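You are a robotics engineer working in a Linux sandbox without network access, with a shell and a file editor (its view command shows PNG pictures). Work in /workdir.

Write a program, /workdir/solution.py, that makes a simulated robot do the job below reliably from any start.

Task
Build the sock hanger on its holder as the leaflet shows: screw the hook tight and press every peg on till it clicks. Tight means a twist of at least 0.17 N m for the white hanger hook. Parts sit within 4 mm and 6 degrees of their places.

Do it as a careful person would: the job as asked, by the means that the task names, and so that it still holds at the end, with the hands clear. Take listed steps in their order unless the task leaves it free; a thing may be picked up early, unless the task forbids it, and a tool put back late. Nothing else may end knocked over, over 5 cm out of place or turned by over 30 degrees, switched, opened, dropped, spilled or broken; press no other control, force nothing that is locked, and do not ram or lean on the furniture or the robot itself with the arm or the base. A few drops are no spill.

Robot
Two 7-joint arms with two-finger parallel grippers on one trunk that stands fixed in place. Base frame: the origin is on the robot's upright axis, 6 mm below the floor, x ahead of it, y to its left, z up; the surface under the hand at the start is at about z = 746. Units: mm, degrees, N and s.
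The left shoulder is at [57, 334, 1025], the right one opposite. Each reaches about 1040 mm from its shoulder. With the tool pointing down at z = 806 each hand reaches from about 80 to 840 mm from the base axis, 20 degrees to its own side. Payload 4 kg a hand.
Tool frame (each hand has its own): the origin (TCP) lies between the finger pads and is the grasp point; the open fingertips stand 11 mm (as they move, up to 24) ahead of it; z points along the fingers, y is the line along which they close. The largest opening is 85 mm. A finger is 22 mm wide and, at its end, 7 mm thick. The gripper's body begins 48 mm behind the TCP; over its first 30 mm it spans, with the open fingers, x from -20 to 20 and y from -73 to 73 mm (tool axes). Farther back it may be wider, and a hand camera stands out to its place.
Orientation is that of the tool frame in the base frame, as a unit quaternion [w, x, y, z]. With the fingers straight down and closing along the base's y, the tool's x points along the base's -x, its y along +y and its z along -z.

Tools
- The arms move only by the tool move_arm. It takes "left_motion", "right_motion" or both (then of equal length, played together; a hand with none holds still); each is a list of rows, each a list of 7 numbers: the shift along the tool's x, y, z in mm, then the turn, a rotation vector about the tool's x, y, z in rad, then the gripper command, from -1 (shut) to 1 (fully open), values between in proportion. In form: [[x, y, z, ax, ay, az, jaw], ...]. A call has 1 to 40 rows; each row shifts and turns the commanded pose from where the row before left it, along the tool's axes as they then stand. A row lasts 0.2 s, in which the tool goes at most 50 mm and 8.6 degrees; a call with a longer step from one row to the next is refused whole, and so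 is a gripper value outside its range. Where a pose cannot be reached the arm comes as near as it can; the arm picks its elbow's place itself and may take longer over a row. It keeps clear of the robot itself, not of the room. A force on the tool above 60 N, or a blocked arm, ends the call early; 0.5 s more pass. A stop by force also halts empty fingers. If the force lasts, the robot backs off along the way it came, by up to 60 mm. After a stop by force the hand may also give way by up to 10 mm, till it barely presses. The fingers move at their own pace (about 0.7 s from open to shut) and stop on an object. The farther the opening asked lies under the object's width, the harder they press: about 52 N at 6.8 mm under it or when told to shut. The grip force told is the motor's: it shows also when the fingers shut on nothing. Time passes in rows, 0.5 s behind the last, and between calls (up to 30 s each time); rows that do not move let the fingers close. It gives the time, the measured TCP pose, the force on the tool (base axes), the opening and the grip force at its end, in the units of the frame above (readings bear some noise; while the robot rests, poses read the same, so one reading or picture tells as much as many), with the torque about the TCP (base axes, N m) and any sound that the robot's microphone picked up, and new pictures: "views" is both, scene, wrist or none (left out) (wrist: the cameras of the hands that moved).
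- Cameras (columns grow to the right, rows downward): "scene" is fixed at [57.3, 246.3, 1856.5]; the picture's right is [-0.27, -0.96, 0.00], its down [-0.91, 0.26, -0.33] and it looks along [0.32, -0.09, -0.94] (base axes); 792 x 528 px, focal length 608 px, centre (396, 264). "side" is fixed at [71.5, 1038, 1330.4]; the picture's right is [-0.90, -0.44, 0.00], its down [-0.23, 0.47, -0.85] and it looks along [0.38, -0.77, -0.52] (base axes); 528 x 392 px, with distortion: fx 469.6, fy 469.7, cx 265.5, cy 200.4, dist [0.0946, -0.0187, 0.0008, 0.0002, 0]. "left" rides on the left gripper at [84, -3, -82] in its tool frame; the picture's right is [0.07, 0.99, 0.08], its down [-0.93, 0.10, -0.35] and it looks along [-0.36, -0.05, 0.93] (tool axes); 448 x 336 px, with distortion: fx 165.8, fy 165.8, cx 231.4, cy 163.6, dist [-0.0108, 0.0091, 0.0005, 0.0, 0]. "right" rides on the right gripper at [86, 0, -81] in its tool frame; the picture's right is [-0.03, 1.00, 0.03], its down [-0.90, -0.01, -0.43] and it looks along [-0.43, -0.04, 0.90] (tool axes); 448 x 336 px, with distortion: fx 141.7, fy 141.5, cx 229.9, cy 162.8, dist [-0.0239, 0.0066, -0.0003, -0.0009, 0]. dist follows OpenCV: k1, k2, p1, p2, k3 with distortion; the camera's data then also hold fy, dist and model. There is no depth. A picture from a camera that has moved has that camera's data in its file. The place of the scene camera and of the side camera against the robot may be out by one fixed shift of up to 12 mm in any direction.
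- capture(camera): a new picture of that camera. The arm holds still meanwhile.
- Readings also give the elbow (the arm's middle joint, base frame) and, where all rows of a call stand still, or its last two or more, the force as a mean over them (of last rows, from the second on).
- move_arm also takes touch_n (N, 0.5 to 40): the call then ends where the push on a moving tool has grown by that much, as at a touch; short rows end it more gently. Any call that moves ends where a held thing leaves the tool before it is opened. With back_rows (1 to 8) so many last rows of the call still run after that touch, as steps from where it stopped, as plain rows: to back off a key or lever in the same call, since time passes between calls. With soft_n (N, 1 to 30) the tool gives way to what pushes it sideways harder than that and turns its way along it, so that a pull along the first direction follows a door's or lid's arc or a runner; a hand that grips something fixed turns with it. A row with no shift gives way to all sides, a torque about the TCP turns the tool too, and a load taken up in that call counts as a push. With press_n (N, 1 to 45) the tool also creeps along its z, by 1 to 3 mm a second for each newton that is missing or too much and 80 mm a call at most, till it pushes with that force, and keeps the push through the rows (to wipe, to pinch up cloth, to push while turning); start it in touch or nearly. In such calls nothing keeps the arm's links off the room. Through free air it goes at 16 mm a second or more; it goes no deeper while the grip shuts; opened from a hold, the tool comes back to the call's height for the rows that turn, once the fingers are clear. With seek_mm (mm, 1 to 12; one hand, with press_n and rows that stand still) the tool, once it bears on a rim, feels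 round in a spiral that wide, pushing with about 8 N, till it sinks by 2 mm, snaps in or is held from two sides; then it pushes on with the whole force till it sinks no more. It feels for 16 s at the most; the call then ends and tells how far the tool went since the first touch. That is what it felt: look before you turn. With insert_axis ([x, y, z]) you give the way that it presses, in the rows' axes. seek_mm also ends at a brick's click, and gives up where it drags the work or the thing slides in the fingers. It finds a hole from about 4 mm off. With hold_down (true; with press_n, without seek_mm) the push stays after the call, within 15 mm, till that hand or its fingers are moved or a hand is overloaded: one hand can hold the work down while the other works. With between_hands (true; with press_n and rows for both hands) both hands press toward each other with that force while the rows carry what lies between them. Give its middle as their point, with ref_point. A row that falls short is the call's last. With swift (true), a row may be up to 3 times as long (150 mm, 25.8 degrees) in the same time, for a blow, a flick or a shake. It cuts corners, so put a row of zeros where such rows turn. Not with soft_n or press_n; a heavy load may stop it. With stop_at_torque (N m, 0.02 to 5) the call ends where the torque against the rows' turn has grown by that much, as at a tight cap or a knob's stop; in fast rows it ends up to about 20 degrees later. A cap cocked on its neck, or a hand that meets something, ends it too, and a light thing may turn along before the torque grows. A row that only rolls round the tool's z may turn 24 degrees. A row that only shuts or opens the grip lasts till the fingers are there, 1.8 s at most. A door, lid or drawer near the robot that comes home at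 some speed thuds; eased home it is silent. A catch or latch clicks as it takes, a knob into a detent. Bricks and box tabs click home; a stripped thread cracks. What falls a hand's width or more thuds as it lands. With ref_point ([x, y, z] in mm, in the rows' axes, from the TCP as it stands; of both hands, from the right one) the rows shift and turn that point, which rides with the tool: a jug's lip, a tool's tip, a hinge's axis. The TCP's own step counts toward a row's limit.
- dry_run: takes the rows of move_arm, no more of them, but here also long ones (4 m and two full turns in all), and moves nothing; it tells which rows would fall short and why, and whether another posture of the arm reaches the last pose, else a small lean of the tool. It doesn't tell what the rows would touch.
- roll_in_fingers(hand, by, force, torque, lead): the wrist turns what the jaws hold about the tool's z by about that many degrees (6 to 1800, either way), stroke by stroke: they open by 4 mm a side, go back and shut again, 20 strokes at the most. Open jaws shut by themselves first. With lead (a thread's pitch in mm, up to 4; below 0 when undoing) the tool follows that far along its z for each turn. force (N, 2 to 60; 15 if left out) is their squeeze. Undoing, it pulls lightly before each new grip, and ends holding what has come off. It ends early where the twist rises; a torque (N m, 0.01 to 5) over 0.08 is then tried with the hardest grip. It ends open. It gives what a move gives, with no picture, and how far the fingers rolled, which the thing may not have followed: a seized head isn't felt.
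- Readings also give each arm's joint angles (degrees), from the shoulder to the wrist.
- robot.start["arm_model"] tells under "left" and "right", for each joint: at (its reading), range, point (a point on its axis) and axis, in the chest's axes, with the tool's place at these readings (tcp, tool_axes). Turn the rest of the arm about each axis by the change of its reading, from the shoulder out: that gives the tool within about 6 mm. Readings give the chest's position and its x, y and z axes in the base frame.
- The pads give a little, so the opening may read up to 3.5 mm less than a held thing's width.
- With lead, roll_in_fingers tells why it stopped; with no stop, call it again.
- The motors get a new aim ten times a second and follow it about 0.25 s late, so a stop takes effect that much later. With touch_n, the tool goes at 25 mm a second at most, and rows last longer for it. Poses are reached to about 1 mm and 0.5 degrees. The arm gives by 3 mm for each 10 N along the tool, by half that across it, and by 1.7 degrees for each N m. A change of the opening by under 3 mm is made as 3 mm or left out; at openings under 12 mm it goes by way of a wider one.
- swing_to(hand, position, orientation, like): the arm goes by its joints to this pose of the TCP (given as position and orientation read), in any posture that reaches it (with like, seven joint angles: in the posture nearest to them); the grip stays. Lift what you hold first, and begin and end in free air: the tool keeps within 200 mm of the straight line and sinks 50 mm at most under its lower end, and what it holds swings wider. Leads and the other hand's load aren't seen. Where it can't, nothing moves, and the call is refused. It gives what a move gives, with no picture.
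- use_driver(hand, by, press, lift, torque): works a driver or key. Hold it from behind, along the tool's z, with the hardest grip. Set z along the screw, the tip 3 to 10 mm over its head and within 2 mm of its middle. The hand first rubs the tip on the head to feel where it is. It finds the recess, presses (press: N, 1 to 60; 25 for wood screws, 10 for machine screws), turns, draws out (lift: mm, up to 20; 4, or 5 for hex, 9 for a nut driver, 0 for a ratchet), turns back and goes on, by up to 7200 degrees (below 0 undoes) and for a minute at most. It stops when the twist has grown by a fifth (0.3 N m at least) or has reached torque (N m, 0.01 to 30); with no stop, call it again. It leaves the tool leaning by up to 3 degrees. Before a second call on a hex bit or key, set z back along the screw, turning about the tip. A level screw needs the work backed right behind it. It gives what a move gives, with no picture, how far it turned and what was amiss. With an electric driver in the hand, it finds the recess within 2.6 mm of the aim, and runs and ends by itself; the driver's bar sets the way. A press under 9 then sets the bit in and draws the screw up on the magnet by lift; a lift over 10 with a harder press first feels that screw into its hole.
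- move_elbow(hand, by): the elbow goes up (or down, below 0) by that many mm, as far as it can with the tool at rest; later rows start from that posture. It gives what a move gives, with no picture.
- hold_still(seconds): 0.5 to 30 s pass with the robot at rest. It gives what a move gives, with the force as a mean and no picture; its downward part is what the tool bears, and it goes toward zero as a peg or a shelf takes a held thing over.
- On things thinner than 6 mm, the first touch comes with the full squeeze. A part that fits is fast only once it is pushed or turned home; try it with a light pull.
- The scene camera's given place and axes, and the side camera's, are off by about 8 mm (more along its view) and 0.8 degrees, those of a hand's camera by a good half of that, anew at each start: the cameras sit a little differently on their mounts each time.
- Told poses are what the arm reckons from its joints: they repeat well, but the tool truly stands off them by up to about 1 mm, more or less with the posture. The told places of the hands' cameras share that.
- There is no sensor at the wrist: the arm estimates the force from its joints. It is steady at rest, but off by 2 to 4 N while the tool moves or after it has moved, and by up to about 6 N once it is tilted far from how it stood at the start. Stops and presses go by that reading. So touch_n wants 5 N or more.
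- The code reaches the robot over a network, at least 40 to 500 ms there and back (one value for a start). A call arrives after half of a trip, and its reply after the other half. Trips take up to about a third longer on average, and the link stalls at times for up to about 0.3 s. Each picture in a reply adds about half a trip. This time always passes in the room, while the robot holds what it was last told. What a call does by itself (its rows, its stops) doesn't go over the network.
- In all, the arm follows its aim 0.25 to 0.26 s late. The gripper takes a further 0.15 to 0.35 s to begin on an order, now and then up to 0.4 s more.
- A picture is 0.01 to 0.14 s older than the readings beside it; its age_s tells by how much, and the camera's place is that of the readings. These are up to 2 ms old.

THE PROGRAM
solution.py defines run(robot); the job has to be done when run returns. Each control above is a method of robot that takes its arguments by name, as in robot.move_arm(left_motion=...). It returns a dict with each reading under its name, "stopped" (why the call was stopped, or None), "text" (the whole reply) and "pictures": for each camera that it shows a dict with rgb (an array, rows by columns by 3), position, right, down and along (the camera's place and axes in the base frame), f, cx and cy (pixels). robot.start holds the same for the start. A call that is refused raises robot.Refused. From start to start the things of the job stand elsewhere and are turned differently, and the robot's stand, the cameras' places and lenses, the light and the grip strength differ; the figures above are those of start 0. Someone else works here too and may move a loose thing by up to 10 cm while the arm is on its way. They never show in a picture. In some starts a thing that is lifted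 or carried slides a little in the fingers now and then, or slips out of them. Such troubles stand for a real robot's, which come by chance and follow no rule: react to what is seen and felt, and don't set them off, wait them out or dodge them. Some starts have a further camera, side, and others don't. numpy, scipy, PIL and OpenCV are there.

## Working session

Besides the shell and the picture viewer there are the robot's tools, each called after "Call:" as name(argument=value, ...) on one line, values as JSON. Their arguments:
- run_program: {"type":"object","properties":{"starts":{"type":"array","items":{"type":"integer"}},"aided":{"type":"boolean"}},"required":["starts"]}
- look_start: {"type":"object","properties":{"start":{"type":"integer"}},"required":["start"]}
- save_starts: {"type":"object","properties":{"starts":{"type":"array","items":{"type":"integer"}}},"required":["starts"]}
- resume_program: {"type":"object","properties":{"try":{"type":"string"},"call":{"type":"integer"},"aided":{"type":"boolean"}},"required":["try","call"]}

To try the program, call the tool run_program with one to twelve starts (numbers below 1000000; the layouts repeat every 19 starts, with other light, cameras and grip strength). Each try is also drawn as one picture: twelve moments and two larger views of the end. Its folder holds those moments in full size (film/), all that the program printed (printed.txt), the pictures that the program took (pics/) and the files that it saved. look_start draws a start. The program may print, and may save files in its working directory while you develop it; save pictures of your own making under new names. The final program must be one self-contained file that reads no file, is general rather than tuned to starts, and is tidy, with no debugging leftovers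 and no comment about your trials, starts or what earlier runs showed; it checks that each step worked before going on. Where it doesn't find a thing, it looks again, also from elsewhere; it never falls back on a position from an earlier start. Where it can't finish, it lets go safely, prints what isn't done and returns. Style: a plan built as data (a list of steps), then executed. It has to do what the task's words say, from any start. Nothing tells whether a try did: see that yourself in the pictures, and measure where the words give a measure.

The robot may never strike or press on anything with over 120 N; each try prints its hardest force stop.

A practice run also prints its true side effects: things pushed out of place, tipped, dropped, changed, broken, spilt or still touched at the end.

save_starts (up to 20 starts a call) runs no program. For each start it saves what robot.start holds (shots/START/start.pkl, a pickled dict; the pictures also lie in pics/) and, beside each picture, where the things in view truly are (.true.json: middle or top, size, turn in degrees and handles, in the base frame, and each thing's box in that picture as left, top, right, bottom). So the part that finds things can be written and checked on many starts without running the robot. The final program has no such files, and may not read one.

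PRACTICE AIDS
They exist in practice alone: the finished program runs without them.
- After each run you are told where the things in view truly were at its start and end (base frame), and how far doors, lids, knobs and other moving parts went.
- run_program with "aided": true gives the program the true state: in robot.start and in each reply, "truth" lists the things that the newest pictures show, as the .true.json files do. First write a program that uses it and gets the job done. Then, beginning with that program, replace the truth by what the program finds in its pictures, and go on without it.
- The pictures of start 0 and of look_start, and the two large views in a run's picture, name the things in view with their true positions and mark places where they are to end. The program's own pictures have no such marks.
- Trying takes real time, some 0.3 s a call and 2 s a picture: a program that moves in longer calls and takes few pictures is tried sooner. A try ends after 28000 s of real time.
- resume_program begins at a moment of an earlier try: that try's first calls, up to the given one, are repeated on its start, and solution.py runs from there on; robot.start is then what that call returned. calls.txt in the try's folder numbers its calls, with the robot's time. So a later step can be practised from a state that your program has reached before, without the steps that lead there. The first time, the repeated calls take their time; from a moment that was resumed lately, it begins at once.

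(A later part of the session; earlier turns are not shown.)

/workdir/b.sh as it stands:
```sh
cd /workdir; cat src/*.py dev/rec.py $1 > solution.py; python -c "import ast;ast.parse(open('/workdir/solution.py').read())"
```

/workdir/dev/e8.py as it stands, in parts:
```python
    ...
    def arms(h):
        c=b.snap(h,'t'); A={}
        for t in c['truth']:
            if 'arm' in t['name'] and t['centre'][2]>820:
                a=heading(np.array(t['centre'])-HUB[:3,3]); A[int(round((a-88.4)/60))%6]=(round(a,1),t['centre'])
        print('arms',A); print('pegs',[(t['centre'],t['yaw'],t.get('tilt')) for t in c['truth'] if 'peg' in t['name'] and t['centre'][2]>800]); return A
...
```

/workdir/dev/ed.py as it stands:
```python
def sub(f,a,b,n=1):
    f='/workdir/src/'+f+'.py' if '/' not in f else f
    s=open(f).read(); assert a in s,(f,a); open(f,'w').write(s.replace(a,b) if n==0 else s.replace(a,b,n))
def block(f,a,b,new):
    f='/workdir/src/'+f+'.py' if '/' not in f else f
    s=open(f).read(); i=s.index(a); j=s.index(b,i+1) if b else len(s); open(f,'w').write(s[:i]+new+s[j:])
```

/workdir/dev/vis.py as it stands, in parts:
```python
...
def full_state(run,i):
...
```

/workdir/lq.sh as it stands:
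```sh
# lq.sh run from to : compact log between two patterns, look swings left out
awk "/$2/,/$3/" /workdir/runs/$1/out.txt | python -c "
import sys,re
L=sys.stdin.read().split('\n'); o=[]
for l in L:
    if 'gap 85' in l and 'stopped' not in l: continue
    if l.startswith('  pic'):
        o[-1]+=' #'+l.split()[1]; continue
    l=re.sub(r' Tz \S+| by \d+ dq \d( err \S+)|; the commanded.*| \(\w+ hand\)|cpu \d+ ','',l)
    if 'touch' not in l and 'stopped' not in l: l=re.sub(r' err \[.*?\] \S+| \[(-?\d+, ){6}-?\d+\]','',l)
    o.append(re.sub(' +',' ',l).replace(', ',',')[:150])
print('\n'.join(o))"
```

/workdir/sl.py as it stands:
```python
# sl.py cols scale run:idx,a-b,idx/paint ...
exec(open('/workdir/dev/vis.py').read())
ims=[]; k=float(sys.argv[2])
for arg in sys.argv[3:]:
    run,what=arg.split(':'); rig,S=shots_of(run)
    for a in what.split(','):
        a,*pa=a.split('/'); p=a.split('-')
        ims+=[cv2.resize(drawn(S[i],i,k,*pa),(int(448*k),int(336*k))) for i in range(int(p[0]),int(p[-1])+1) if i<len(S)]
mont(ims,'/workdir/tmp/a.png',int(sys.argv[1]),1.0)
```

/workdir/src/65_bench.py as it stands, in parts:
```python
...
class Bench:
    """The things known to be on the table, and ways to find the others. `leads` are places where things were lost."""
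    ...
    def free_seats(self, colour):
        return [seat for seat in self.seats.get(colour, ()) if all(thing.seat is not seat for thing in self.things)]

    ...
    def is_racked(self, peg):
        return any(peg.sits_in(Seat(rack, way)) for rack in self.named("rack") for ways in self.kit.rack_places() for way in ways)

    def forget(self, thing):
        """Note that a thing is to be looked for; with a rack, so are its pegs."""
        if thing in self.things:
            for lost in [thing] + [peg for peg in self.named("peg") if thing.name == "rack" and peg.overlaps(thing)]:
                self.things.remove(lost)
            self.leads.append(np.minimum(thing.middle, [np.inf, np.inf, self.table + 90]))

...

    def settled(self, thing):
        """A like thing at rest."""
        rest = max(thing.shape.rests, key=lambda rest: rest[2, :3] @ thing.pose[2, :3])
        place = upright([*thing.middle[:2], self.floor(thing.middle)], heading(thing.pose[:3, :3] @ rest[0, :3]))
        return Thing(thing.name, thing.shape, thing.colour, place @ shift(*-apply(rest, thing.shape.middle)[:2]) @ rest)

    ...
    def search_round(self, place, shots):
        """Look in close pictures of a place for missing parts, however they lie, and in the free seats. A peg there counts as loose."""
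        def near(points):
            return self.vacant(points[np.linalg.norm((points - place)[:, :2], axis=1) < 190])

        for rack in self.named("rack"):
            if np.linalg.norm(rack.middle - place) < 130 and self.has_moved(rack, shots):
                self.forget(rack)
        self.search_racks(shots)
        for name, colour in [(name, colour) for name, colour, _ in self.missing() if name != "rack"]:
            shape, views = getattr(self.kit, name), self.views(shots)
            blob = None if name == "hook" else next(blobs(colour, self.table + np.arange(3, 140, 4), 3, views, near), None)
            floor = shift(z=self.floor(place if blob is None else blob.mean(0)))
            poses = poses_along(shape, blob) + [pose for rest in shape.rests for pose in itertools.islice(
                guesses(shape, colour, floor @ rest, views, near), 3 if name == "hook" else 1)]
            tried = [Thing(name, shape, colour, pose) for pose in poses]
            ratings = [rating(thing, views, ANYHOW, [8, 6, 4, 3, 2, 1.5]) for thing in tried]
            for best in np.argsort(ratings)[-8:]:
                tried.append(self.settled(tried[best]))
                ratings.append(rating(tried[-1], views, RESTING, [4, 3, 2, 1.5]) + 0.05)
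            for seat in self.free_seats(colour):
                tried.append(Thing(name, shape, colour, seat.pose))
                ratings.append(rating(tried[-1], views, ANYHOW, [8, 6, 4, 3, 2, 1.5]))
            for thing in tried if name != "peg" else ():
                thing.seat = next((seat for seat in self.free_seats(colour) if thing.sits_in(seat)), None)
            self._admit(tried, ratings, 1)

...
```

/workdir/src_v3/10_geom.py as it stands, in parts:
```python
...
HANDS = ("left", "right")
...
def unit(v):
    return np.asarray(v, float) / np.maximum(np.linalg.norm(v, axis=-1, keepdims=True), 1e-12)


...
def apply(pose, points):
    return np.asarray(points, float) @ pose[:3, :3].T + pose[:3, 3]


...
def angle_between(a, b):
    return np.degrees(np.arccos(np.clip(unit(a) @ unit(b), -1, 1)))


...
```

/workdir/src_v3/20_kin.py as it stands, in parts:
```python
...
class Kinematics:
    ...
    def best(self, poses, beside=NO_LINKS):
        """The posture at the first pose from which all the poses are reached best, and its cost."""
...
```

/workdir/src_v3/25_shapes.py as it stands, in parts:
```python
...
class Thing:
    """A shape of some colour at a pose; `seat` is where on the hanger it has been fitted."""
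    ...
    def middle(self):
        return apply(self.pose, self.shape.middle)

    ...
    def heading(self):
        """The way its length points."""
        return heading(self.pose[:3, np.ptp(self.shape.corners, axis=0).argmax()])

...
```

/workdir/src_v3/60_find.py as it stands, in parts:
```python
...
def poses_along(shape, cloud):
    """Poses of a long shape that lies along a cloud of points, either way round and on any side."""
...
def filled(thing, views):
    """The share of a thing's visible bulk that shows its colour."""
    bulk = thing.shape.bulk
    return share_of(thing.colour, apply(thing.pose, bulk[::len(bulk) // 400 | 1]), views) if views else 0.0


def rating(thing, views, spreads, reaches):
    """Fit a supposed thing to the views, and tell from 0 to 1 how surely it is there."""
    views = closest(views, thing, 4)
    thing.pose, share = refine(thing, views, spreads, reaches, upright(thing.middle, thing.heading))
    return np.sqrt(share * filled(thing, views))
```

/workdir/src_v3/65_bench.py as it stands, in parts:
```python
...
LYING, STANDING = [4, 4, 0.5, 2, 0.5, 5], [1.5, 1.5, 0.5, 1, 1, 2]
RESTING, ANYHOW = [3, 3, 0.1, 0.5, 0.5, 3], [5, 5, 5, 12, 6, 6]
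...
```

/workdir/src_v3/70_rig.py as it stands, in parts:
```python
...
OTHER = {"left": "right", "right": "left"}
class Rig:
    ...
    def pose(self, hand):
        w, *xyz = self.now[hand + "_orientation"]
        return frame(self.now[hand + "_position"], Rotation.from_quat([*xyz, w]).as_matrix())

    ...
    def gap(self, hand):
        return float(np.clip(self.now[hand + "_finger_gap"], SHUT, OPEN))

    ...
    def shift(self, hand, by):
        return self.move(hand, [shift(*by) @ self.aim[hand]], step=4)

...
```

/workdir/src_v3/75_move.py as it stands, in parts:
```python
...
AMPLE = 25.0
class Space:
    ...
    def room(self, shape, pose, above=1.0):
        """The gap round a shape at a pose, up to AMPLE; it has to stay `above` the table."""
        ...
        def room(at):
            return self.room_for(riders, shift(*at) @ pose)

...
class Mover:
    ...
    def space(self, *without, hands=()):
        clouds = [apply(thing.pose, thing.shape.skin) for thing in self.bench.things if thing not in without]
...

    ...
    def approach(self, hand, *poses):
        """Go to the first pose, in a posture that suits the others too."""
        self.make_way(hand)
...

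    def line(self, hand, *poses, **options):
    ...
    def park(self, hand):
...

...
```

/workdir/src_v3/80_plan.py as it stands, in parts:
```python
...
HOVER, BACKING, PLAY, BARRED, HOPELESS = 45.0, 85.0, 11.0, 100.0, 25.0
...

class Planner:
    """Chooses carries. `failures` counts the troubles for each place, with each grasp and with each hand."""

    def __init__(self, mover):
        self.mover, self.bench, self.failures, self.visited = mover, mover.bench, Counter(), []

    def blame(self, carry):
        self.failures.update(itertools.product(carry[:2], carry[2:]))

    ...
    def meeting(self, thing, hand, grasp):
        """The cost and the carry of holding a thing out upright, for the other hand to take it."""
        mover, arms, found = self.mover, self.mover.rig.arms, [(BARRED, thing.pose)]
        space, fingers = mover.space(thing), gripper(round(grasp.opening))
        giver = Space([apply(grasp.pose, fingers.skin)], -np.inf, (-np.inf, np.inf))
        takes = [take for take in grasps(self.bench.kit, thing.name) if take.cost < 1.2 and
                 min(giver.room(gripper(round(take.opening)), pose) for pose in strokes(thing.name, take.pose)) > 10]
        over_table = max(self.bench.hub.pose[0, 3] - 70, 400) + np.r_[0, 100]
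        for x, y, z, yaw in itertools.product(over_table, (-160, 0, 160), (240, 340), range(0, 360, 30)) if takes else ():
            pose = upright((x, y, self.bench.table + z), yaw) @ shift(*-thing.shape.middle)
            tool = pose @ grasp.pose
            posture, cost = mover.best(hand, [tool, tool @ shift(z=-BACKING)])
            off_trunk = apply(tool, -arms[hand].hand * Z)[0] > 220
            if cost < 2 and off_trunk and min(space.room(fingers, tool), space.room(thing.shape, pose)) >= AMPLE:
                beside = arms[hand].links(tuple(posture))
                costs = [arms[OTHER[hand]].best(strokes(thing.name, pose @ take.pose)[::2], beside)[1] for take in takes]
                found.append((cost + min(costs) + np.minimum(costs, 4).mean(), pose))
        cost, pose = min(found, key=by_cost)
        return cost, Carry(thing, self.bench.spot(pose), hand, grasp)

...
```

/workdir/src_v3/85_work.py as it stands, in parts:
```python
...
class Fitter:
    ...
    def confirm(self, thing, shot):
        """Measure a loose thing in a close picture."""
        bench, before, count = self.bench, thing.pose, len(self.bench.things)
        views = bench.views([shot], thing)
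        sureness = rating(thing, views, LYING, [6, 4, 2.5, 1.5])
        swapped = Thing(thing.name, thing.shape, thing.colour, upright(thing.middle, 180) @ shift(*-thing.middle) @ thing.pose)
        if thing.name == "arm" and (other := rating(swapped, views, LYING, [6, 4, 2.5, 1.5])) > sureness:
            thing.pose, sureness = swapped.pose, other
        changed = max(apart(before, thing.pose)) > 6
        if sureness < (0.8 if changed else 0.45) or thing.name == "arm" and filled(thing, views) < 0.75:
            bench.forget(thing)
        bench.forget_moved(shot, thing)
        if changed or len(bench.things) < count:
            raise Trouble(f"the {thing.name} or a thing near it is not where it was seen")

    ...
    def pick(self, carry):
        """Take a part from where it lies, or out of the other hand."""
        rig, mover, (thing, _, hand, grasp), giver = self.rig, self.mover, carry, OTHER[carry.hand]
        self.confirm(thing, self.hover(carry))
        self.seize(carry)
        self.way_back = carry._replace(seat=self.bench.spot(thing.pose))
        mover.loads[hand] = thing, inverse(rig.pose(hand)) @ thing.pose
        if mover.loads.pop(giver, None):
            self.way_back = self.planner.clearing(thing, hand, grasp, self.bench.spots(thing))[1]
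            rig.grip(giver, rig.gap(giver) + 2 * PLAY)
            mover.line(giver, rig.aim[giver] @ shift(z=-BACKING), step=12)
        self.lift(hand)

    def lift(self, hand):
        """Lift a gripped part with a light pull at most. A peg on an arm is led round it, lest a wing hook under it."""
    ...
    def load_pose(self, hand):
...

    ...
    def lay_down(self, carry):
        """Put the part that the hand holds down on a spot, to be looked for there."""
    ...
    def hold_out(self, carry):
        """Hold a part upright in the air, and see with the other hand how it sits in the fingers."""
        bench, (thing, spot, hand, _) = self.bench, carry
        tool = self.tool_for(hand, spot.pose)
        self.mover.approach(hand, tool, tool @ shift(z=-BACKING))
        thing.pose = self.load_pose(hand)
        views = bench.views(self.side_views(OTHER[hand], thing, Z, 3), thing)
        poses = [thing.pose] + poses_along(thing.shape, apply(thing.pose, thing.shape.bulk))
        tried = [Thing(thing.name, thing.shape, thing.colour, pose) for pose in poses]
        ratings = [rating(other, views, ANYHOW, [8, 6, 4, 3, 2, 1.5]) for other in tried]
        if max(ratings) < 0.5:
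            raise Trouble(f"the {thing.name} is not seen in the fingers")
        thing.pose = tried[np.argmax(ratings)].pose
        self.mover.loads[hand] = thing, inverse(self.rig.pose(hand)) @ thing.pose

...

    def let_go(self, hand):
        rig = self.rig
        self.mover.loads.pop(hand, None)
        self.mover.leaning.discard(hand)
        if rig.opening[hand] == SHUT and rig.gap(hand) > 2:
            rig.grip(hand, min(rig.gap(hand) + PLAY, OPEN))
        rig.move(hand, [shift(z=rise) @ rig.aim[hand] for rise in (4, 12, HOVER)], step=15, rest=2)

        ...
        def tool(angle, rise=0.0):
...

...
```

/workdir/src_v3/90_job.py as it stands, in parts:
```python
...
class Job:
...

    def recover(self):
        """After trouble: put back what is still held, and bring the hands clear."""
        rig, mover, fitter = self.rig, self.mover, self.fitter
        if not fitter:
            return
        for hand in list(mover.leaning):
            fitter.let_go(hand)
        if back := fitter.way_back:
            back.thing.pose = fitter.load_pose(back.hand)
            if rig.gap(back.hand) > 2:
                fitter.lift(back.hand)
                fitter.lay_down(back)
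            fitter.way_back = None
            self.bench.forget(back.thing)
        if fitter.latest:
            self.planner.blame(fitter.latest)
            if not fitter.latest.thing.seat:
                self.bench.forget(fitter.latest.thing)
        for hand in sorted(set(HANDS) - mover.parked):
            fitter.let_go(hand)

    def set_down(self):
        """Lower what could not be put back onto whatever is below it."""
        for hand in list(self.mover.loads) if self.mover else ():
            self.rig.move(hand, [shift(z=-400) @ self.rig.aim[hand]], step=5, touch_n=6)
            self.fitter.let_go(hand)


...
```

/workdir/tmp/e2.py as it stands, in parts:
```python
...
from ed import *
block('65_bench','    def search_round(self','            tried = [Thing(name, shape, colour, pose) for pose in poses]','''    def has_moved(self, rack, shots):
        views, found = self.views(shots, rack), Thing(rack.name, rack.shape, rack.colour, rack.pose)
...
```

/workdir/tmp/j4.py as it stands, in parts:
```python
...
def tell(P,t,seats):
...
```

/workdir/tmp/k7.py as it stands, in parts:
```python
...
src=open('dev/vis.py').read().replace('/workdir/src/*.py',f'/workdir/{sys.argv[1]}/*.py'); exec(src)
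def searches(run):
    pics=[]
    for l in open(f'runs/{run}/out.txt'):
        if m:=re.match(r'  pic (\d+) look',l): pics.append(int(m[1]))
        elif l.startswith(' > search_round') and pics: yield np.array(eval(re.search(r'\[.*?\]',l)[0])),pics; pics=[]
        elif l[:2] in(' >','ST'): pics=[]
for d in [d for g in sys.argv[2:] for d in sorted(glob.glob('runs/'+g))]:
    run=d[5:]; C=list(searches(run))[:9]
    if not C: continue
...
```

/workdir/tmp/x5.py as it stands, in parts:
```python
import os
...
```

```bash
cd /workdir && cat > tmp/e3.py <<'E'
import sys; sys.path.insert(0,'dev')
from ed import *
sub('80_plan','''class Planner:''','''def backed(tool):
    """The tool's pose when it has drawn back, without sinking, from a part in the air."""
    return shift(*BACKING * unit(np.maximum(-tool[:3, 2], [-1, -1, 0]))) @ tool


class Planner:''')
sub('80_plan','''            tool = pose @ grasp.pose
            posture, cost = mover.best(hand, [tool, tool @ shift(z=-BACKING)])
            off_trunk = apply(tool, -arms[hand].hand * Z)[0] > 220
            if cost < 2 and off_trunk and min(space.room(fingers, tool), space.room(thing.shape, pose)) >= AMPLE:''','''            tools = [pose @ grasp.pose, backed(pose @ grasp.pose)]
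            posture, cost = mover.best(hand, tools)
            off_trunk = apply(tools[0], -arms[hand].hand * Z)[0] > 220
            if cost < 2 and off_trunk and min(space.room(thing.shape, pose), *(space.room(fingers, tool) for tool in tools)) >= AMPLE:''')
sub('85_work','mover.line(giver, rig.aim[giver] @ shift(z=-BACKING), step=12)','mover.line(giver, backed(rig.aim[giver]), step=12)')
sub('85_work','self.mover.approach(hand, tool, tool @ shift(z=-BACKING))','self.mover.approach(hand, tool, backed(tool))')
sub('85_work','''        sureness = rating(thing, views, LYING, [6, 4, 2.5, 1.5])
''','''        sureness = rating(thing, views, SWIVELLING if thing.name == "peg" and not bench.is_racked(thing) else LYING, [6, 4, 2.5, 1.5])
''')
sub('85_work','''or thing.name == "arm" and filled(thing, views) < 0.75:''','''or thing.name == "arm" and not self.mover.loads and filled(thing, views) < 0.75:''')
sub('85_work','''    def let_go(self, hand):''','''    def let_go(self, hand, **options):''')
sub('85_work','''for rise in (4, 12, HOVER)], step=15, rest=2)''','''for rise in (4, 12, HOVER)], step=15, rest=2, **options)''')
block('90_job','    def recover(self):','    def set_down','''    def recover(self):
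        """After trouble: bring the empty hands clear, and put back what is still held."""
        rig, mover, fitter = self.rig, self.mover, self.fitter
        if not fitter:
            return
        back = fitter.way_back
        holding = back.hand if back and rig.gap(back.hand) > 2 else None
        if back:
            back.thing.pose = fitter.load_pose(back.hand)
        for hand in sorted(set(HANDS) - mover.parked - {holding}, key=mover.loads.__contains__):
            fitter.let_go(hand, touch_n=15)
        if holding:
            mover.park(OTHER[holding])
            fitter.lift(holding)
            fitter.lay_down(back)
        if back:
            fitter.way_back = None
            self.bench.forget(back.thing)
        if fitter.latest:
            self.planner.blame(fitter.latest)
            if not fitter.latest.thing.seat:
                self.bench.forget(fitter.latest.thing)

''')
E
python tmp/e3.py; cat src/70_rig.py; (OMP_NUM_THREADS=1 timeout 570 python tmp/k7.py src '037*12[04678]' '037*13?' > tmp/o1.txt 2>&1 & OMP_NUM_THREADS=1 timeout 570 python tmp/k7.py src '035*' '036*' > tmp/o2.txt 2>&1; wait); cat tmp/o1.txt tmp/o2.txt | paste -d'|' - - - | cut -c1-200
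```

```text
# ---------------------------------------------------------------- the robot

OPEN, SHUT = 85.0, 0.0
SIDE = {"left": 1.0, "right": -1.0}
OTHER = {"left": "right", "right": "left"}


class Rig:
    """The robot's controls in terms of poses. `aim` follows each hand's commanded pose."""

    def __init__(self, robot):
        self.robot, self.now = robot, dict(robot.start)
        chest = frame(self.now["chest position"], np.array(self.now["chest axes"]).T)
        self.arms = {hand: Kinematics(self.now["arm_model"][hand], chest) for hand in HANDS}
        self.aim = {hand: self.pose(hand) for hand in HANDS}
        self.opening = {hand: OPEN for hand in HANDS}
        self.mounts = {hand: [] for hand in HANDS}
        self.fix = {camera: np.eye(4) for camera in HANDS + ("scene", "side")}
        self.sounds = []

    def pose(self, hand):
        w, *xyz = self.now[hand + "_orientation"]
        return frame(self.now[hand + "_position"], Rotation.from_quat([*xyz, w]).as_matrix())

    def joints(self, hand):
        return np.array(self.now[hand + "_joint angles"], float)

    def gap(self, hand):
        return float(np.clip(self.now[hand + "_finger_gap"], SHUT, OPEN))

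    def twist(self, hand):
        return self.now[hand + "_ft_torque"][2]

    def force(self, hand):
        return np.array(self.now[hand + "_ft_force"], float)

    def clicked(self):
        return any("snap" in sound or "click" in sound for sound in self.sounds)

    def mount(self, hand):
        """The told place of the hand's camera in the tool's frame."""
        mean = np.mean(self.mounts[hand], 0)
        left, _, right = np.linalg.svd(mean[:3, :3])
        return frame(mean[:3, 3], left @ right)

    def body(self, camera):
        """Solids of the robot that may stand in a camera's view."""
        solids = []
        for hand in HANDS:
            parts = gripper(round(self.gap(hand))).solids
            solids += placed(self.pose(hand), parts[:7] if hand == camera else parts)
            if hand != camera:
                joints = self.arms[hand].forward(self.joints(hand)[None])[1][0, [0, 1, 3, 5]]
                for a, b in zip(joints, joints[1:]):
                    solids += [box(-45, 45, -45, 45, -45, 45) + point for point in np.linspace(a, b, 6)]
        return solids

    def shot(self, camera, picture):
        shot = Shot(picture, camera, self.fix[camera])
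        shot.robot = self.body(camera)
        if camera in HANDS:
            self.mounts[camera].append(inverse(self.pose(camera)) @ shot.told)
            shot.tool = shot.told @ inverse(self.mount(camera))
        return shot

    def capture(self, camera):
        return self.shot(camera, self.robot.capture(camera=camera)["pictures"][camera])

    def _note(self, reply):
        self.now.update(reply)
        self.sounds += [line.lower() for line in reply["text"].splitlines() if line.startswith("heard")]

    def rows(self, hand, poses, step=48.0, angle=8.4):
        jaw, rows = self.opening[hand] / OPEN * 2 - 1, []
        for a, b in zip([self.aim[hand]] + poses, poses):
            count = max(1, int(np.ceil(np.max(np.divide(apart(a, b), (step, angle))))))
            stops = [between(a, b, share) for share in np.linspace(0, 1, count + 1)]
            for move in (inverse(p) @ q for p, q in zip(stops, stops[1:])):
                rows.append([*move[:3, 3].tolist(), *np.radians(turn_of(move)).tolist(), jaw])
        return rows

    def move(self, hand, poses, step=48.0, angle=8.4, rest=0, **options):
        """Go through the poses in straight lines; tells why the robot stopped, if it did."""
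        rows = self.rows(hand, poses + poses[-1:] * rest, step, angle)
        for first in range(0, len(rows), 40):
            self._note(self.robot.move_arm(**{hand + "_motion": rows[first:first + 40]}, **options))
            if self.now["stopped"]:
                break
        reached = self.pose(hand)
        astray = self.now["stopped"] or options or max(apart(reached, poses[-1])) > 1.5
        self.aim[hand] = reached if astray else between(poses[-1], reached, 0.3)
        return self.now["stopped"]

    def shift(self, hand, by):
        return self.move(hand, [shift(*by) @ self.aim[hand]], step=4)

    def stay(self, hand, rows=1, **options):
        return self.move(hand, [self.aim[hand]], rest=rows - 1, **options)

    def grip(self, hand, opening):
        self.opening[hand] = float(opening)
        return self.stay(hand)

    def swing(self, hand, pose, posture, halvings=3):
        """Go to a pose by the joints; where the robot finds no way for the whole, it often does for the halves."""
        x, y, z, w = Rotation.from_matrix(pose[:3, :3]).as_quat().tolist()
        try:
            self._note(self.robot.swing_to(hand=hand, position=pose[:3, 3].tolist(), orientation=[w, x, y, z],
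                                           like=posture.tolist()))
        except self.robot.Refused:
            if not halvings:
                raise
            half = (self.joints(hand) + posture) / 2
            return (self.swing(hand, self.arms[hand].forward(half[None])[0][0], half, halvings - 1)
                    or self.swing(hand, pose, posture, halvings - 1))
        self.aim[hand] = self.pose(hand)
        return self.now["stopped"]


120 24 14s|120 28 12s|120 40 13s
120 53 arm 0mm -0 t0/0 4s|120 69 arm 1mm -0 t0/0 4s|120 78 hook 1mm 1 t108/107 13s
120 101 peg 9mm 13 t83/84 4s|120 117 peg 1mm -0 t89/89 4s|120 121 peg 1mm 1 t80/80 3s
124 44 hook 2mm 180 t0/0 13s|124 67 peg 2mm 1 t90/90 4s|124 71 peg 3mm 1 t90/90 4s
124 75 peg 1mm -1 t90/90 4s|124 104 peg 95mm 4 t0/0 4s|126 26 arm 0mm 0 t0/0 3s
126 32 arm 1mm 1 t0/1 4s|126 38 arm 1mm -0 t0/0 4s|126 58 hook 2mm 180 t112/113 12s
126 62 hook 1mm 180 t108/107 11s|126 79 peg 0mm 0 t85/82 4s|126 94 peg 1mm 0 t90/90 4s
126 104 peg 1mm -1 t80/82 4s|127 26 arm 6mm -1 t90/90 4s|127 30 arm 1mm -0 t90/90 5s
127 68 peg 2mm -1 t89/89 4s|127 72 peg 0mm 0 t85/82 4s|127 84 peg 1mm -2 t85/82 4s
127 89 peg 17mm 0 t0/0 peg 0mm -1 t85/82 3s|127 92 peg 0mm -1 t85/82 4s|127 139 peg 1mm 1 t90/90 5s
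127 143 peg 1mm 0 t90/90 4s|128 40 arm 2mm -0 t90/90 4s|128 86 peg 61mm 36 t0/0 4s
128 98 peg 1mm -0 t85/82 4s|128 107 peg 48mm -3 t3/3 3s|130 29 arm 2mm 0 t0/179 5s
130 33 arm 1mm -0 t6/6 4s|130 47 arm 8mm -180 t0/175 3s|130 63 hook 1mm -150 t94/94 15s
130 86 peg 1mm 1 t86/84 4s|130 104 peg 2mm 2 t86/84 4s|130 108 peg 1mm -2 t85/82 4s
130 138 peg 141mm 40 t0/91 4s|130 150 peg 142mm 40 t0/91 4s|131 35 arm 1mm -0 t0/0 4s
131 46 arm 1mm -0 t0/0 3s|131 83 peg 104mm 21 t0/75 5s|131 97 peg 2mm 1 t90/90 5s
131 111 peg 1mm 0 t85/82 5s|131 116 peg 1mm -1 t85/82 5s|131 120 peg 1mm -0 t85/82 4s
131 135 peg 1mm 1 t90/90 5s|104 28 arm 1mm -0 t0/0 4s|104 79 peg 1mm -1 t0/0 1s
t81 73 peg 97mm -93 t0/90 5s|t89 25 arm 1mm 0 t0/0 4s|t94 25 arm 1mm -0 t0/0 5s
t94 97 peg 2mm -1 t3/4 4s|t94 102 peg 1mm -1 t85/82 5s|t94 106 peg 1mm -1 t85/82 4s
t94 110 peg 1mm -1 t85/82 4s|t94 114 peg 1mm -1 t85/82 4s|t95 24 hook 2mm 171 t94/94 15s
t95 35 hook 2mm 177 t94/94 16s|t95 39 arm 1mm 0 t0/0 4s|t95 44 arm 1mm 0 t0/0 4s
t98 53 peg 0mm 0 t85/82 4s|103 28 arm 1mm 0 t0/0 5s|107 31 arm 1mm 0 t0/0 4s
107 40 arm 0mm -0 t0/0 4s|107 49 arm 0mm 0 t0/0 4s|108 73 peg 1mm 1 t90/90 4s
108 77 peg 1mm 0 t90/90 4s|109 28 arm 2mm 0 t0/0 4s|109 45 arm 2mm 0 t90/90 4s
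110 33 arm 1mm 0 t91/90 5s|110 93 peg 1mm 0 t85/82 4s|112 47 hook 1mm -180 t0/0 13s
113 25 arm 2mm 0 t90/92 4s|113 29 arm 2mm -0 t90/90 4s|113 53 arm 2mm 0 t90/90 3s
113 94 peg 4mm 175 t90/96 3s|113 106 peg 2mm -0 t90/90 4s|113 110 peg 2mm 0 t90/90 4s
114 24 12s|114 28 hook 1mm 175 t94/94 13s|114 45 arm 1mm 0 t0/0 4s
```

```bash
cd /workdir && sh lq.sh 037_start120 'read the leaflet' 'fit arm 2' | grep -v "swing\|move" | cut -c1-170; sh lq.sh 036_start114 'read the leaflet' 'fit arm 1' | grep -v "swing\|move" | cut -c1-170; grep "search_round\|Could" runs/037_start130/out.txt | head -8 | cut -c1-150;  python sl.py 4 0.85 037_start120:24,28,40,44 037_start130:29,30,47,48
```

```text
STEP read the leaflet 0 call 42
 > take_stock [('hook','plastic',1)]
STEP find all parts 0 call 42 #24 #25 #26 #27
 > search_round [261.2,551.1,760.4] [('hook','plastic',1)] arm true[1.4,-1.3,-0.6] -0 t0 False #28 #29 #30 #31
 > search_round [246.7,558.1,864.7] [('hook','plastic',1)] arm true[1.4,-1.3,-0.6] -0 t0 False #32 #33 #34 #35
 > take_stock [('hook','plastic',1)] #36 #37 #38 #39
 > take_stock [('hook','plastic',1)] #40 #41 #42 #43
 > search_round [283.7,557.6,760.9] [('hook','plastic',1)] arm true[1.4,-1.3,-0.6] -0 t0 False
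Could not find all parts yet: not found: 1 hook
STEP find all parts 1 call 95 #44 #45 #46 #47
 > take_stock []
STEP fit arm 1 0 call 104
 > choose right at [286.9,68.5,755.6] to [419.0,15.7,837.2] hub tilt 36 w 8
 > confirm true[0.2,-0.8,-0.5] -0 t0 [1.2,-0.5,-0.1,1.6,0.0,-0.0] q0.78 [4.6,-0.2,-0.0,0.6,-0.0,-0.1] q0.57
 > sight_load true[-0.8,-0.6,-0.5] -0 t2 [-0.2,0.6,0.0,0.1,0.3,-0.3] q0.97
 > sight [-0.7,0.4,0.1] q0.97
 > lower True [0.5,0.3,-0.7,0.2,0.0,-0.0]
 > check true[-0.2,0.5,-0.9] -0 t0 [0.3,-0.6,0.1,-0.4,0.1,0.1] q1.00
STEP fit arm 2 0 call 120

STEP read the leaflet 0 call 42
 > take_stock [('hook','plastic',1)]
STEP find all parts 0 call 42 #24 #25 #26 #27
 > search_round [503.5,801.2,763.0] [('hook','plastic',1)] arm true[-0.1,-0.3,0.4] -0 t0 False #28 #29 #30 #31
 > search_round [234.8,447.4,759.0] [] hook true[-1.3,0.1,-0.6] 175 t94 False
STEP fit arm 1 0 call 63

Could not fit arm 2 yet: FORCED
 > search_round [434.4, 73.7, 821.3] [] arm true[1.4, 0.4, -1.9] 0 t0 False
 > search_round [534.3, 264.3, 753.8] [] arm true[-2.5, 0.1, -1.6] -180 t6 False
Could not fit arm 5 yet: the arm or a thing near it is not where it was seen
 > search_round [534.3, 269.7, 750.6] [] arm true[10.6, 0.4, -0.2] -0 t0 False
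Could not set the hook on the hub yet: FORCED
 > search_round [389.9, -106.5, 821.3] [] hook true[0.4, -0.6, 0.9] -150 t94 False
Could not press on inner peg 2 yet: FORCED
```

View /workdir/tmp/a.png

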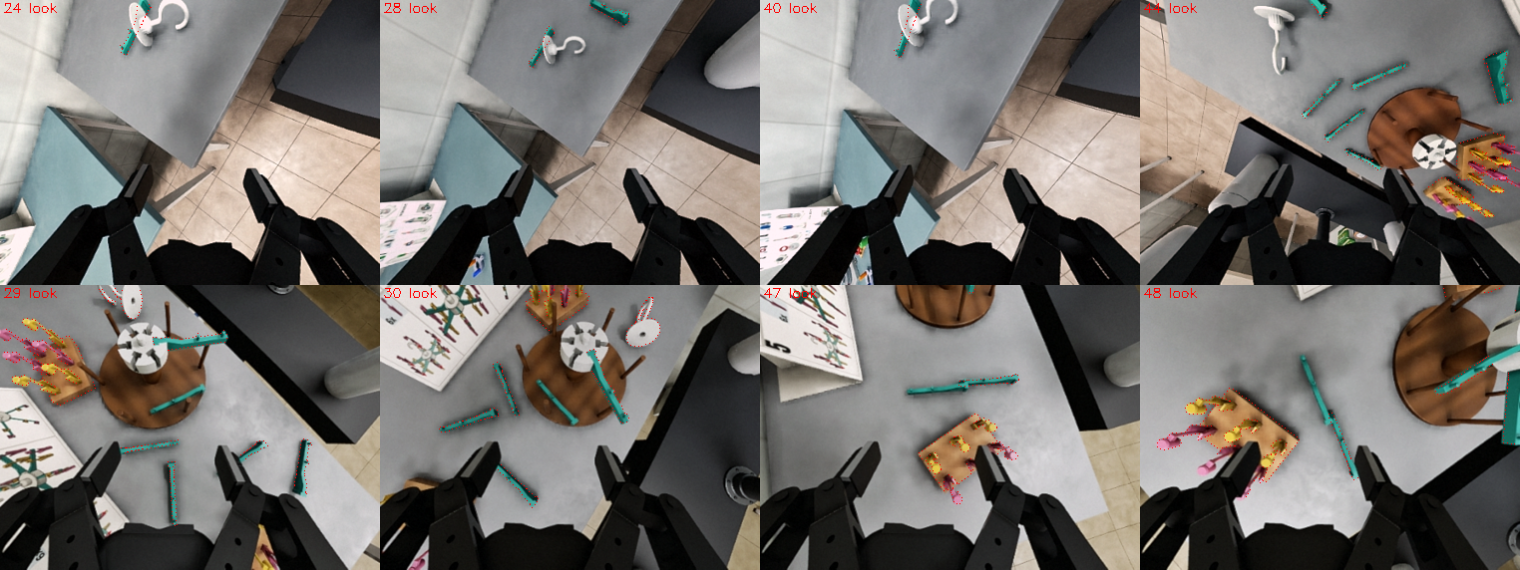

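```bash
cd /workdir && cat > tmp/k8.py <<'E'
import sys
s=open('tmp/k7.py').read().replace("C=list(searches(run))[:9]","C=[c for c in searches(run) if c[1][0] in PICK]")
s=s.replace("def searches","""_ad=Bench._admit
def ad(self,tried,r,count):
    for k in np.argsort(r)[::-1][:6]: t=tried[k]; print('   ',k,len(r),t.name,f'{r[k]:.3f}',t.middle.round(1),round(heading(t.pose[:3,0])),round(angle_between(t.pose[:3,2],Z)))
    _ad(self,tried,r,count)
Bench._admit=ad
def searches""")
PICK=eval(sys.argv.pop()); exec(s)
E
OMP_NUM_THREADS=1 python tmp/k8.py src '037*130' '(29,47)'; OMP_NUM_THREADS=1 python tmp/k8.py src_v3 '037*130' '(29,47)'
```

```text
    27 34 arm 0.953 [430.7  77.8 752.1] -16 179
    24 34 arm 0.949 [430.7  77.8 752.1] -16 179
    23 34 arm 0.946 [430.8  77.8 752.1] -16 179
    28 34 arm 0.945 [430.8  77.8 752.1] -16 179
    17 34 arm 0.943 [430.8  77.7 751. ] -16 176
    12 34 arm 0.941 [430.9  77.7 751.1] -16 176
130 29 arm 2mm 0 t0/179 4s
    17 31 arm 0.763 [530.8 270.4 734.2] 171 175
    26 31 arm 0.757 [522.8 272.1 742.2] -9 0
    24 31 arm 0.710 [518.3 272.8 742.2] -9 0
    19 31 arm 0.681 [530.8 270.8 741.6] 170 10
    8 31 arm 0.671 [519.1 272.6 744. ] -9 4
    27 31 arm 0.671 [530.1 270.9 742.2] 171 0
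130 47 arm 8mm -180 t0/175 3s
    21 29 arm 0.954 [430.7  77.8 752.1] -16 179
    23 29 arm 0.954 [430.8  77.8 752.1] -16 179
    20 29 arm 0.950 [430.7  77.8 752.1] -16 179
    12 29 arm 0.941 [430.9  77.6 751.1] -16 176
    8 29 arm 0.931 [431.   77.6 758.2] -16 1
    19 29 arm 0.871 [429.8  78.1 752.1] 163 180
130 29 arm 2mm 0 t0/179 3s
    23 26 arm 0.748 [521.5 272.3 742.2] -9 0
    22 26 arm 0.734 [520.3 272.5 742.2] -9 0
    8 26 arm 0.668 [518.8 272.6 744.1] -9 3
    15 26 arm 0.657 [516.6 273.1 744.2] -9 6
    12 26 arm 0.652 [518.8 272.6 737.1] -9 174
    11 26 arm 0.633 [513.5 271.9 737. ] -9 165
130 47 arm 11mm -0 t0/0 2s
```

```bash
cd /workdir && cat > tmp/e4.py <<'E'
import sys; sys.path.insert(0,'dev')
from ed import *
sub('65_bench','''            ratings = [rating(thing, views, ANYHOW, [8, 6, 4, 3, 2, 1.5]) for thing in tried]
            for best in np.argsort(ratings)[-8:]:
                tried.append(self.settled(tried[best]))
''','''            ratings = [rating(thing, views, ANYHOW, [8, 6, 4, 3, 2, 1.5]) - self.sunk(thing) / 50 for thing in tried]
            likely = [tried[best].pose for best in np.argsort(ratings)[-8:]]
            for pose in likely + (poses_along(shape, apply(likely[-1], shape.bulk))[::2] if likely else []):
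                tried.append(self.settled(Thing(name, shape, colour, pose)))
''')
sub('65_bench','''    def settled(self, thing):''','''    def sunk(self, thing):
        """How far a supposed thing reaches into the table."""
        return max(self.table - np.vstack(thing.solids)[:, 2].min(), 0)

    def settled(self, thing):''')
E
python tmp/e4.py; OMP_NUM_THREADS=1 python tmp/k8.py src '037*130' '(29,47)'; cat tmp/j4.py; cat tmp/j6.py
```

```text
    27 42 arm 0.953 [430.7  77.8 752.1] -16 179
    24 42 arm 0.949 [430.7  77.8 752.1] -16 179
    23 42 arm 0.946 [430.8  77.8 752.1] -16 179
    28 42 arm 0.945 [430.8  77.8 752.1] -16 179
    35 42 arm 0.945 [430.8  77.8 752.1] -16 179
    17 42 arm 0.943 [430.8  77.7 751. ] -16 176
130 29 arm 2mm 0 t0/179 5s
    33 39 arm 0.757 [522.8 272.1 742.2] -9 0
    28 39 arm 0.757 [522.8 272.1 742.2] -9 0
    27 39 arm 0.710 [518.3 272.8 742.2] -9 0
    22 39 arm 0.671 [530.1 270.9 742.2] 171 0
    26 39 arm 0.662 [528.9 266.9 736.9] -10 90
    8 39 arm 0.644 [519.1 272.6 744. ] -9 4
130 47 arm 9mm -0 t0/0 4s
# offline: dropped parts on the holder's base
exec(open('dev/vis.py').read())
from lay import start
LL={**pickle.load(open('tmp/lay0.pkl','rb')),**pickle.load(open('tmp/lay1.pkl','rb'))}
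def scene(s,npegs):
    L=LL[s]; r=_R(); r.start=start(s); rig=Rig(r)
    globals()['find_leaflet']=lambda *a:(Thing('leaflet',Shape(L['card'][0],1,10),'white',L['card'][1]),None)
    b=Bench(L['hub'],L['sc'],[]); k=b.kit
    b.used=[p[:3,3] for p in L['arms']+L['pegs']]
    b.things+=[Thing('peg',k.peg,'pink',p) for p in L['pegs'][npegs+1:]]
    arms=[Thing('arm',k.arm,'teal',b.hub.pose@k.arm_seat(i)) for i in range(6)]; b.things+=arms
    seats=[Seat(a,k.peg_seat(pin)) for pin in (0,1) for a in arms]
    b.things+=[Thing('peg',k.peg,'pink',s.pose) for s in seats[:npegs]]
    return L,b,Planner(Mover(rig,b)),seats[npegs:(npegs//6+1)*6]
def tell(P,t,seats):
    t0=time.time()
    try:
        c=P.choose([t],seats)
        if not c.hand:
            c,w=P.shove(t); d=(w[-1]-w[-2])[:3,3]; t.pose=shift(*d-unit(d)*10)@t.pose
            return f'shove {c.hand[0]} {bool(c.thing)} len {np.linalg.norm(d):.0f} tilt {angle_between(w[0][:3,2],-Z):.0f} along {wrap(heading(d)-t.heading,180):.0f} way {len(w)} r {np.linalg.norm((t.middle-P.bench.hub.pose[:3,3])[:2]):.0f} {time.time()-t0:.0f}s; '+tell(P,t,seats)
        w=c.grasp.ways
        return f'{c.hand[0]} '+(f'snatch {len(w[0])} {len(w[1])} tilt {angle_between(w[0][0][:3,2],-Z):.0f} askew {apart(t.pose@c.grasp.pose,w[0][-1])[1]:.0f} to {c.seat.pose[:3,3].round()}' if w else c.seat.parent.name)+f' {time.time()-t0:.0f}s'
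    except Trouble as e:
        return 'FAIL'
IMS=[]
if __name__=='__main__':
    rng=np.random.default_rng(int(sys.argv[1]))
    if sys.argv[1]=='0':
        L,b,P,_=scene(17,0); h=Thing('hook',b.kit.hook,'plastic',L['hook']); b.things.append(h); print('hook17',tell(P,h,b.seats['plastic']))
    for n in range(int(sys.argv[2])):
        s=rng.integers(19); npegs=rng.integers(12); L,b,P,seats=scene(s,npegs); k=b.kit
        b.things.append(Thing('hook',k.hook,'plastic',b.hub.pose@turn(rng.uniform(0,360)*Z)))
        while True:
            r=rng.uniform(25,80); rest=k.peg.rests[rng.integers(len(k.peg.rests))]
            if abs(rest[2,2])>.5: continue
            p=b.hub.pose@turn(rng.uniform(0,360)*Z)@upright((r,0,k.BASE_TOP*k.scale),rng.uniform(0,360))@shift(*-apply(rest,k.peg.middle)[:2])@rest
            if P.mover.space().room(k.peg,shift(z=2)@p)>0.5: break
        t=Thing('peg',k.peg,'pink',p); b.things.append(t)
        print(s,npegs,f'r {r:.0f}',tell(P,t,seats),flush=True)
import sys; __name__='x'; exec(open('tmp/j4.py').read())
rng=np.random.default_rng(int(sys.argv[1]))
for name in sys.argv[2:]:
  for rest in getattr(Kit(1.),name).rests:
    s=rng.integers(19); L,b,P,seats=scene(s,rng.integers(12) if name=='peg' else 0); k=b.kit; sh=getattr(k,name)
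    if name=='arm':
        n=rng.integers(6); b.things.remove(b.named('arm')[n]); seats=[b.seats['teal'][n]]
    if name=='hook': seats=b.seats['plastic']
    if name=='peg': b.things.append(Thing('hook',k.hook,'plastic',b.hub.pose))
    while True:
        p=upright((rng.uniform(330,620),b.hub.pose[1,3]+rng.uniform(-350,350),b.table),rng.uniform(0,360))@shift(z=-apply(rest,sh.corners)[:,2].min())@rest
        if P.mover.space().room(sh,shift(z=2)@p)>20: break
    t=Thing(name,sh,'pink',p); b.things.append(t); print(name,s,rest[2,:3],tell(P,t,seats),flush=True)
```

```bash
cd /workdir && cat > tmp/k9.py <<'E'
__name__='x'; s=open('tmp/j4.py').read(); exec(s)
rig,S,b,m=full_state('037_start129',68)
b.search_round(np.array([508.4,16.7,825.9]),S[68:72]); t=b.things[-1]; print(t.name,t.middle,b.hub.pose[:3,3])
P=Planner(m); print(tell(P,t,b.free_seats('yellow')))
E
OMP_NUM_THREADS=1 python tmp/k9.py
```

```text
peg [459.09  -8.64 763.85] [416.98 -24.92 865.08]
shove l True len 96 tilt 45 along -60 way 13 r 119 89s; r snatch 6 5 tilt 20 askew 20 to [ 503.    5. 1032.] 25s
```

```bash
cd /workdir && grep -il "crack" runs/03*/out.txt | head; sh b.sh tmp/x5.py; python -m pyflakes solution.py 2>/dev/null | head -5; python -c "import ast;ast.parse(open('solution.py').read())"
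```

```text
(no output)
```

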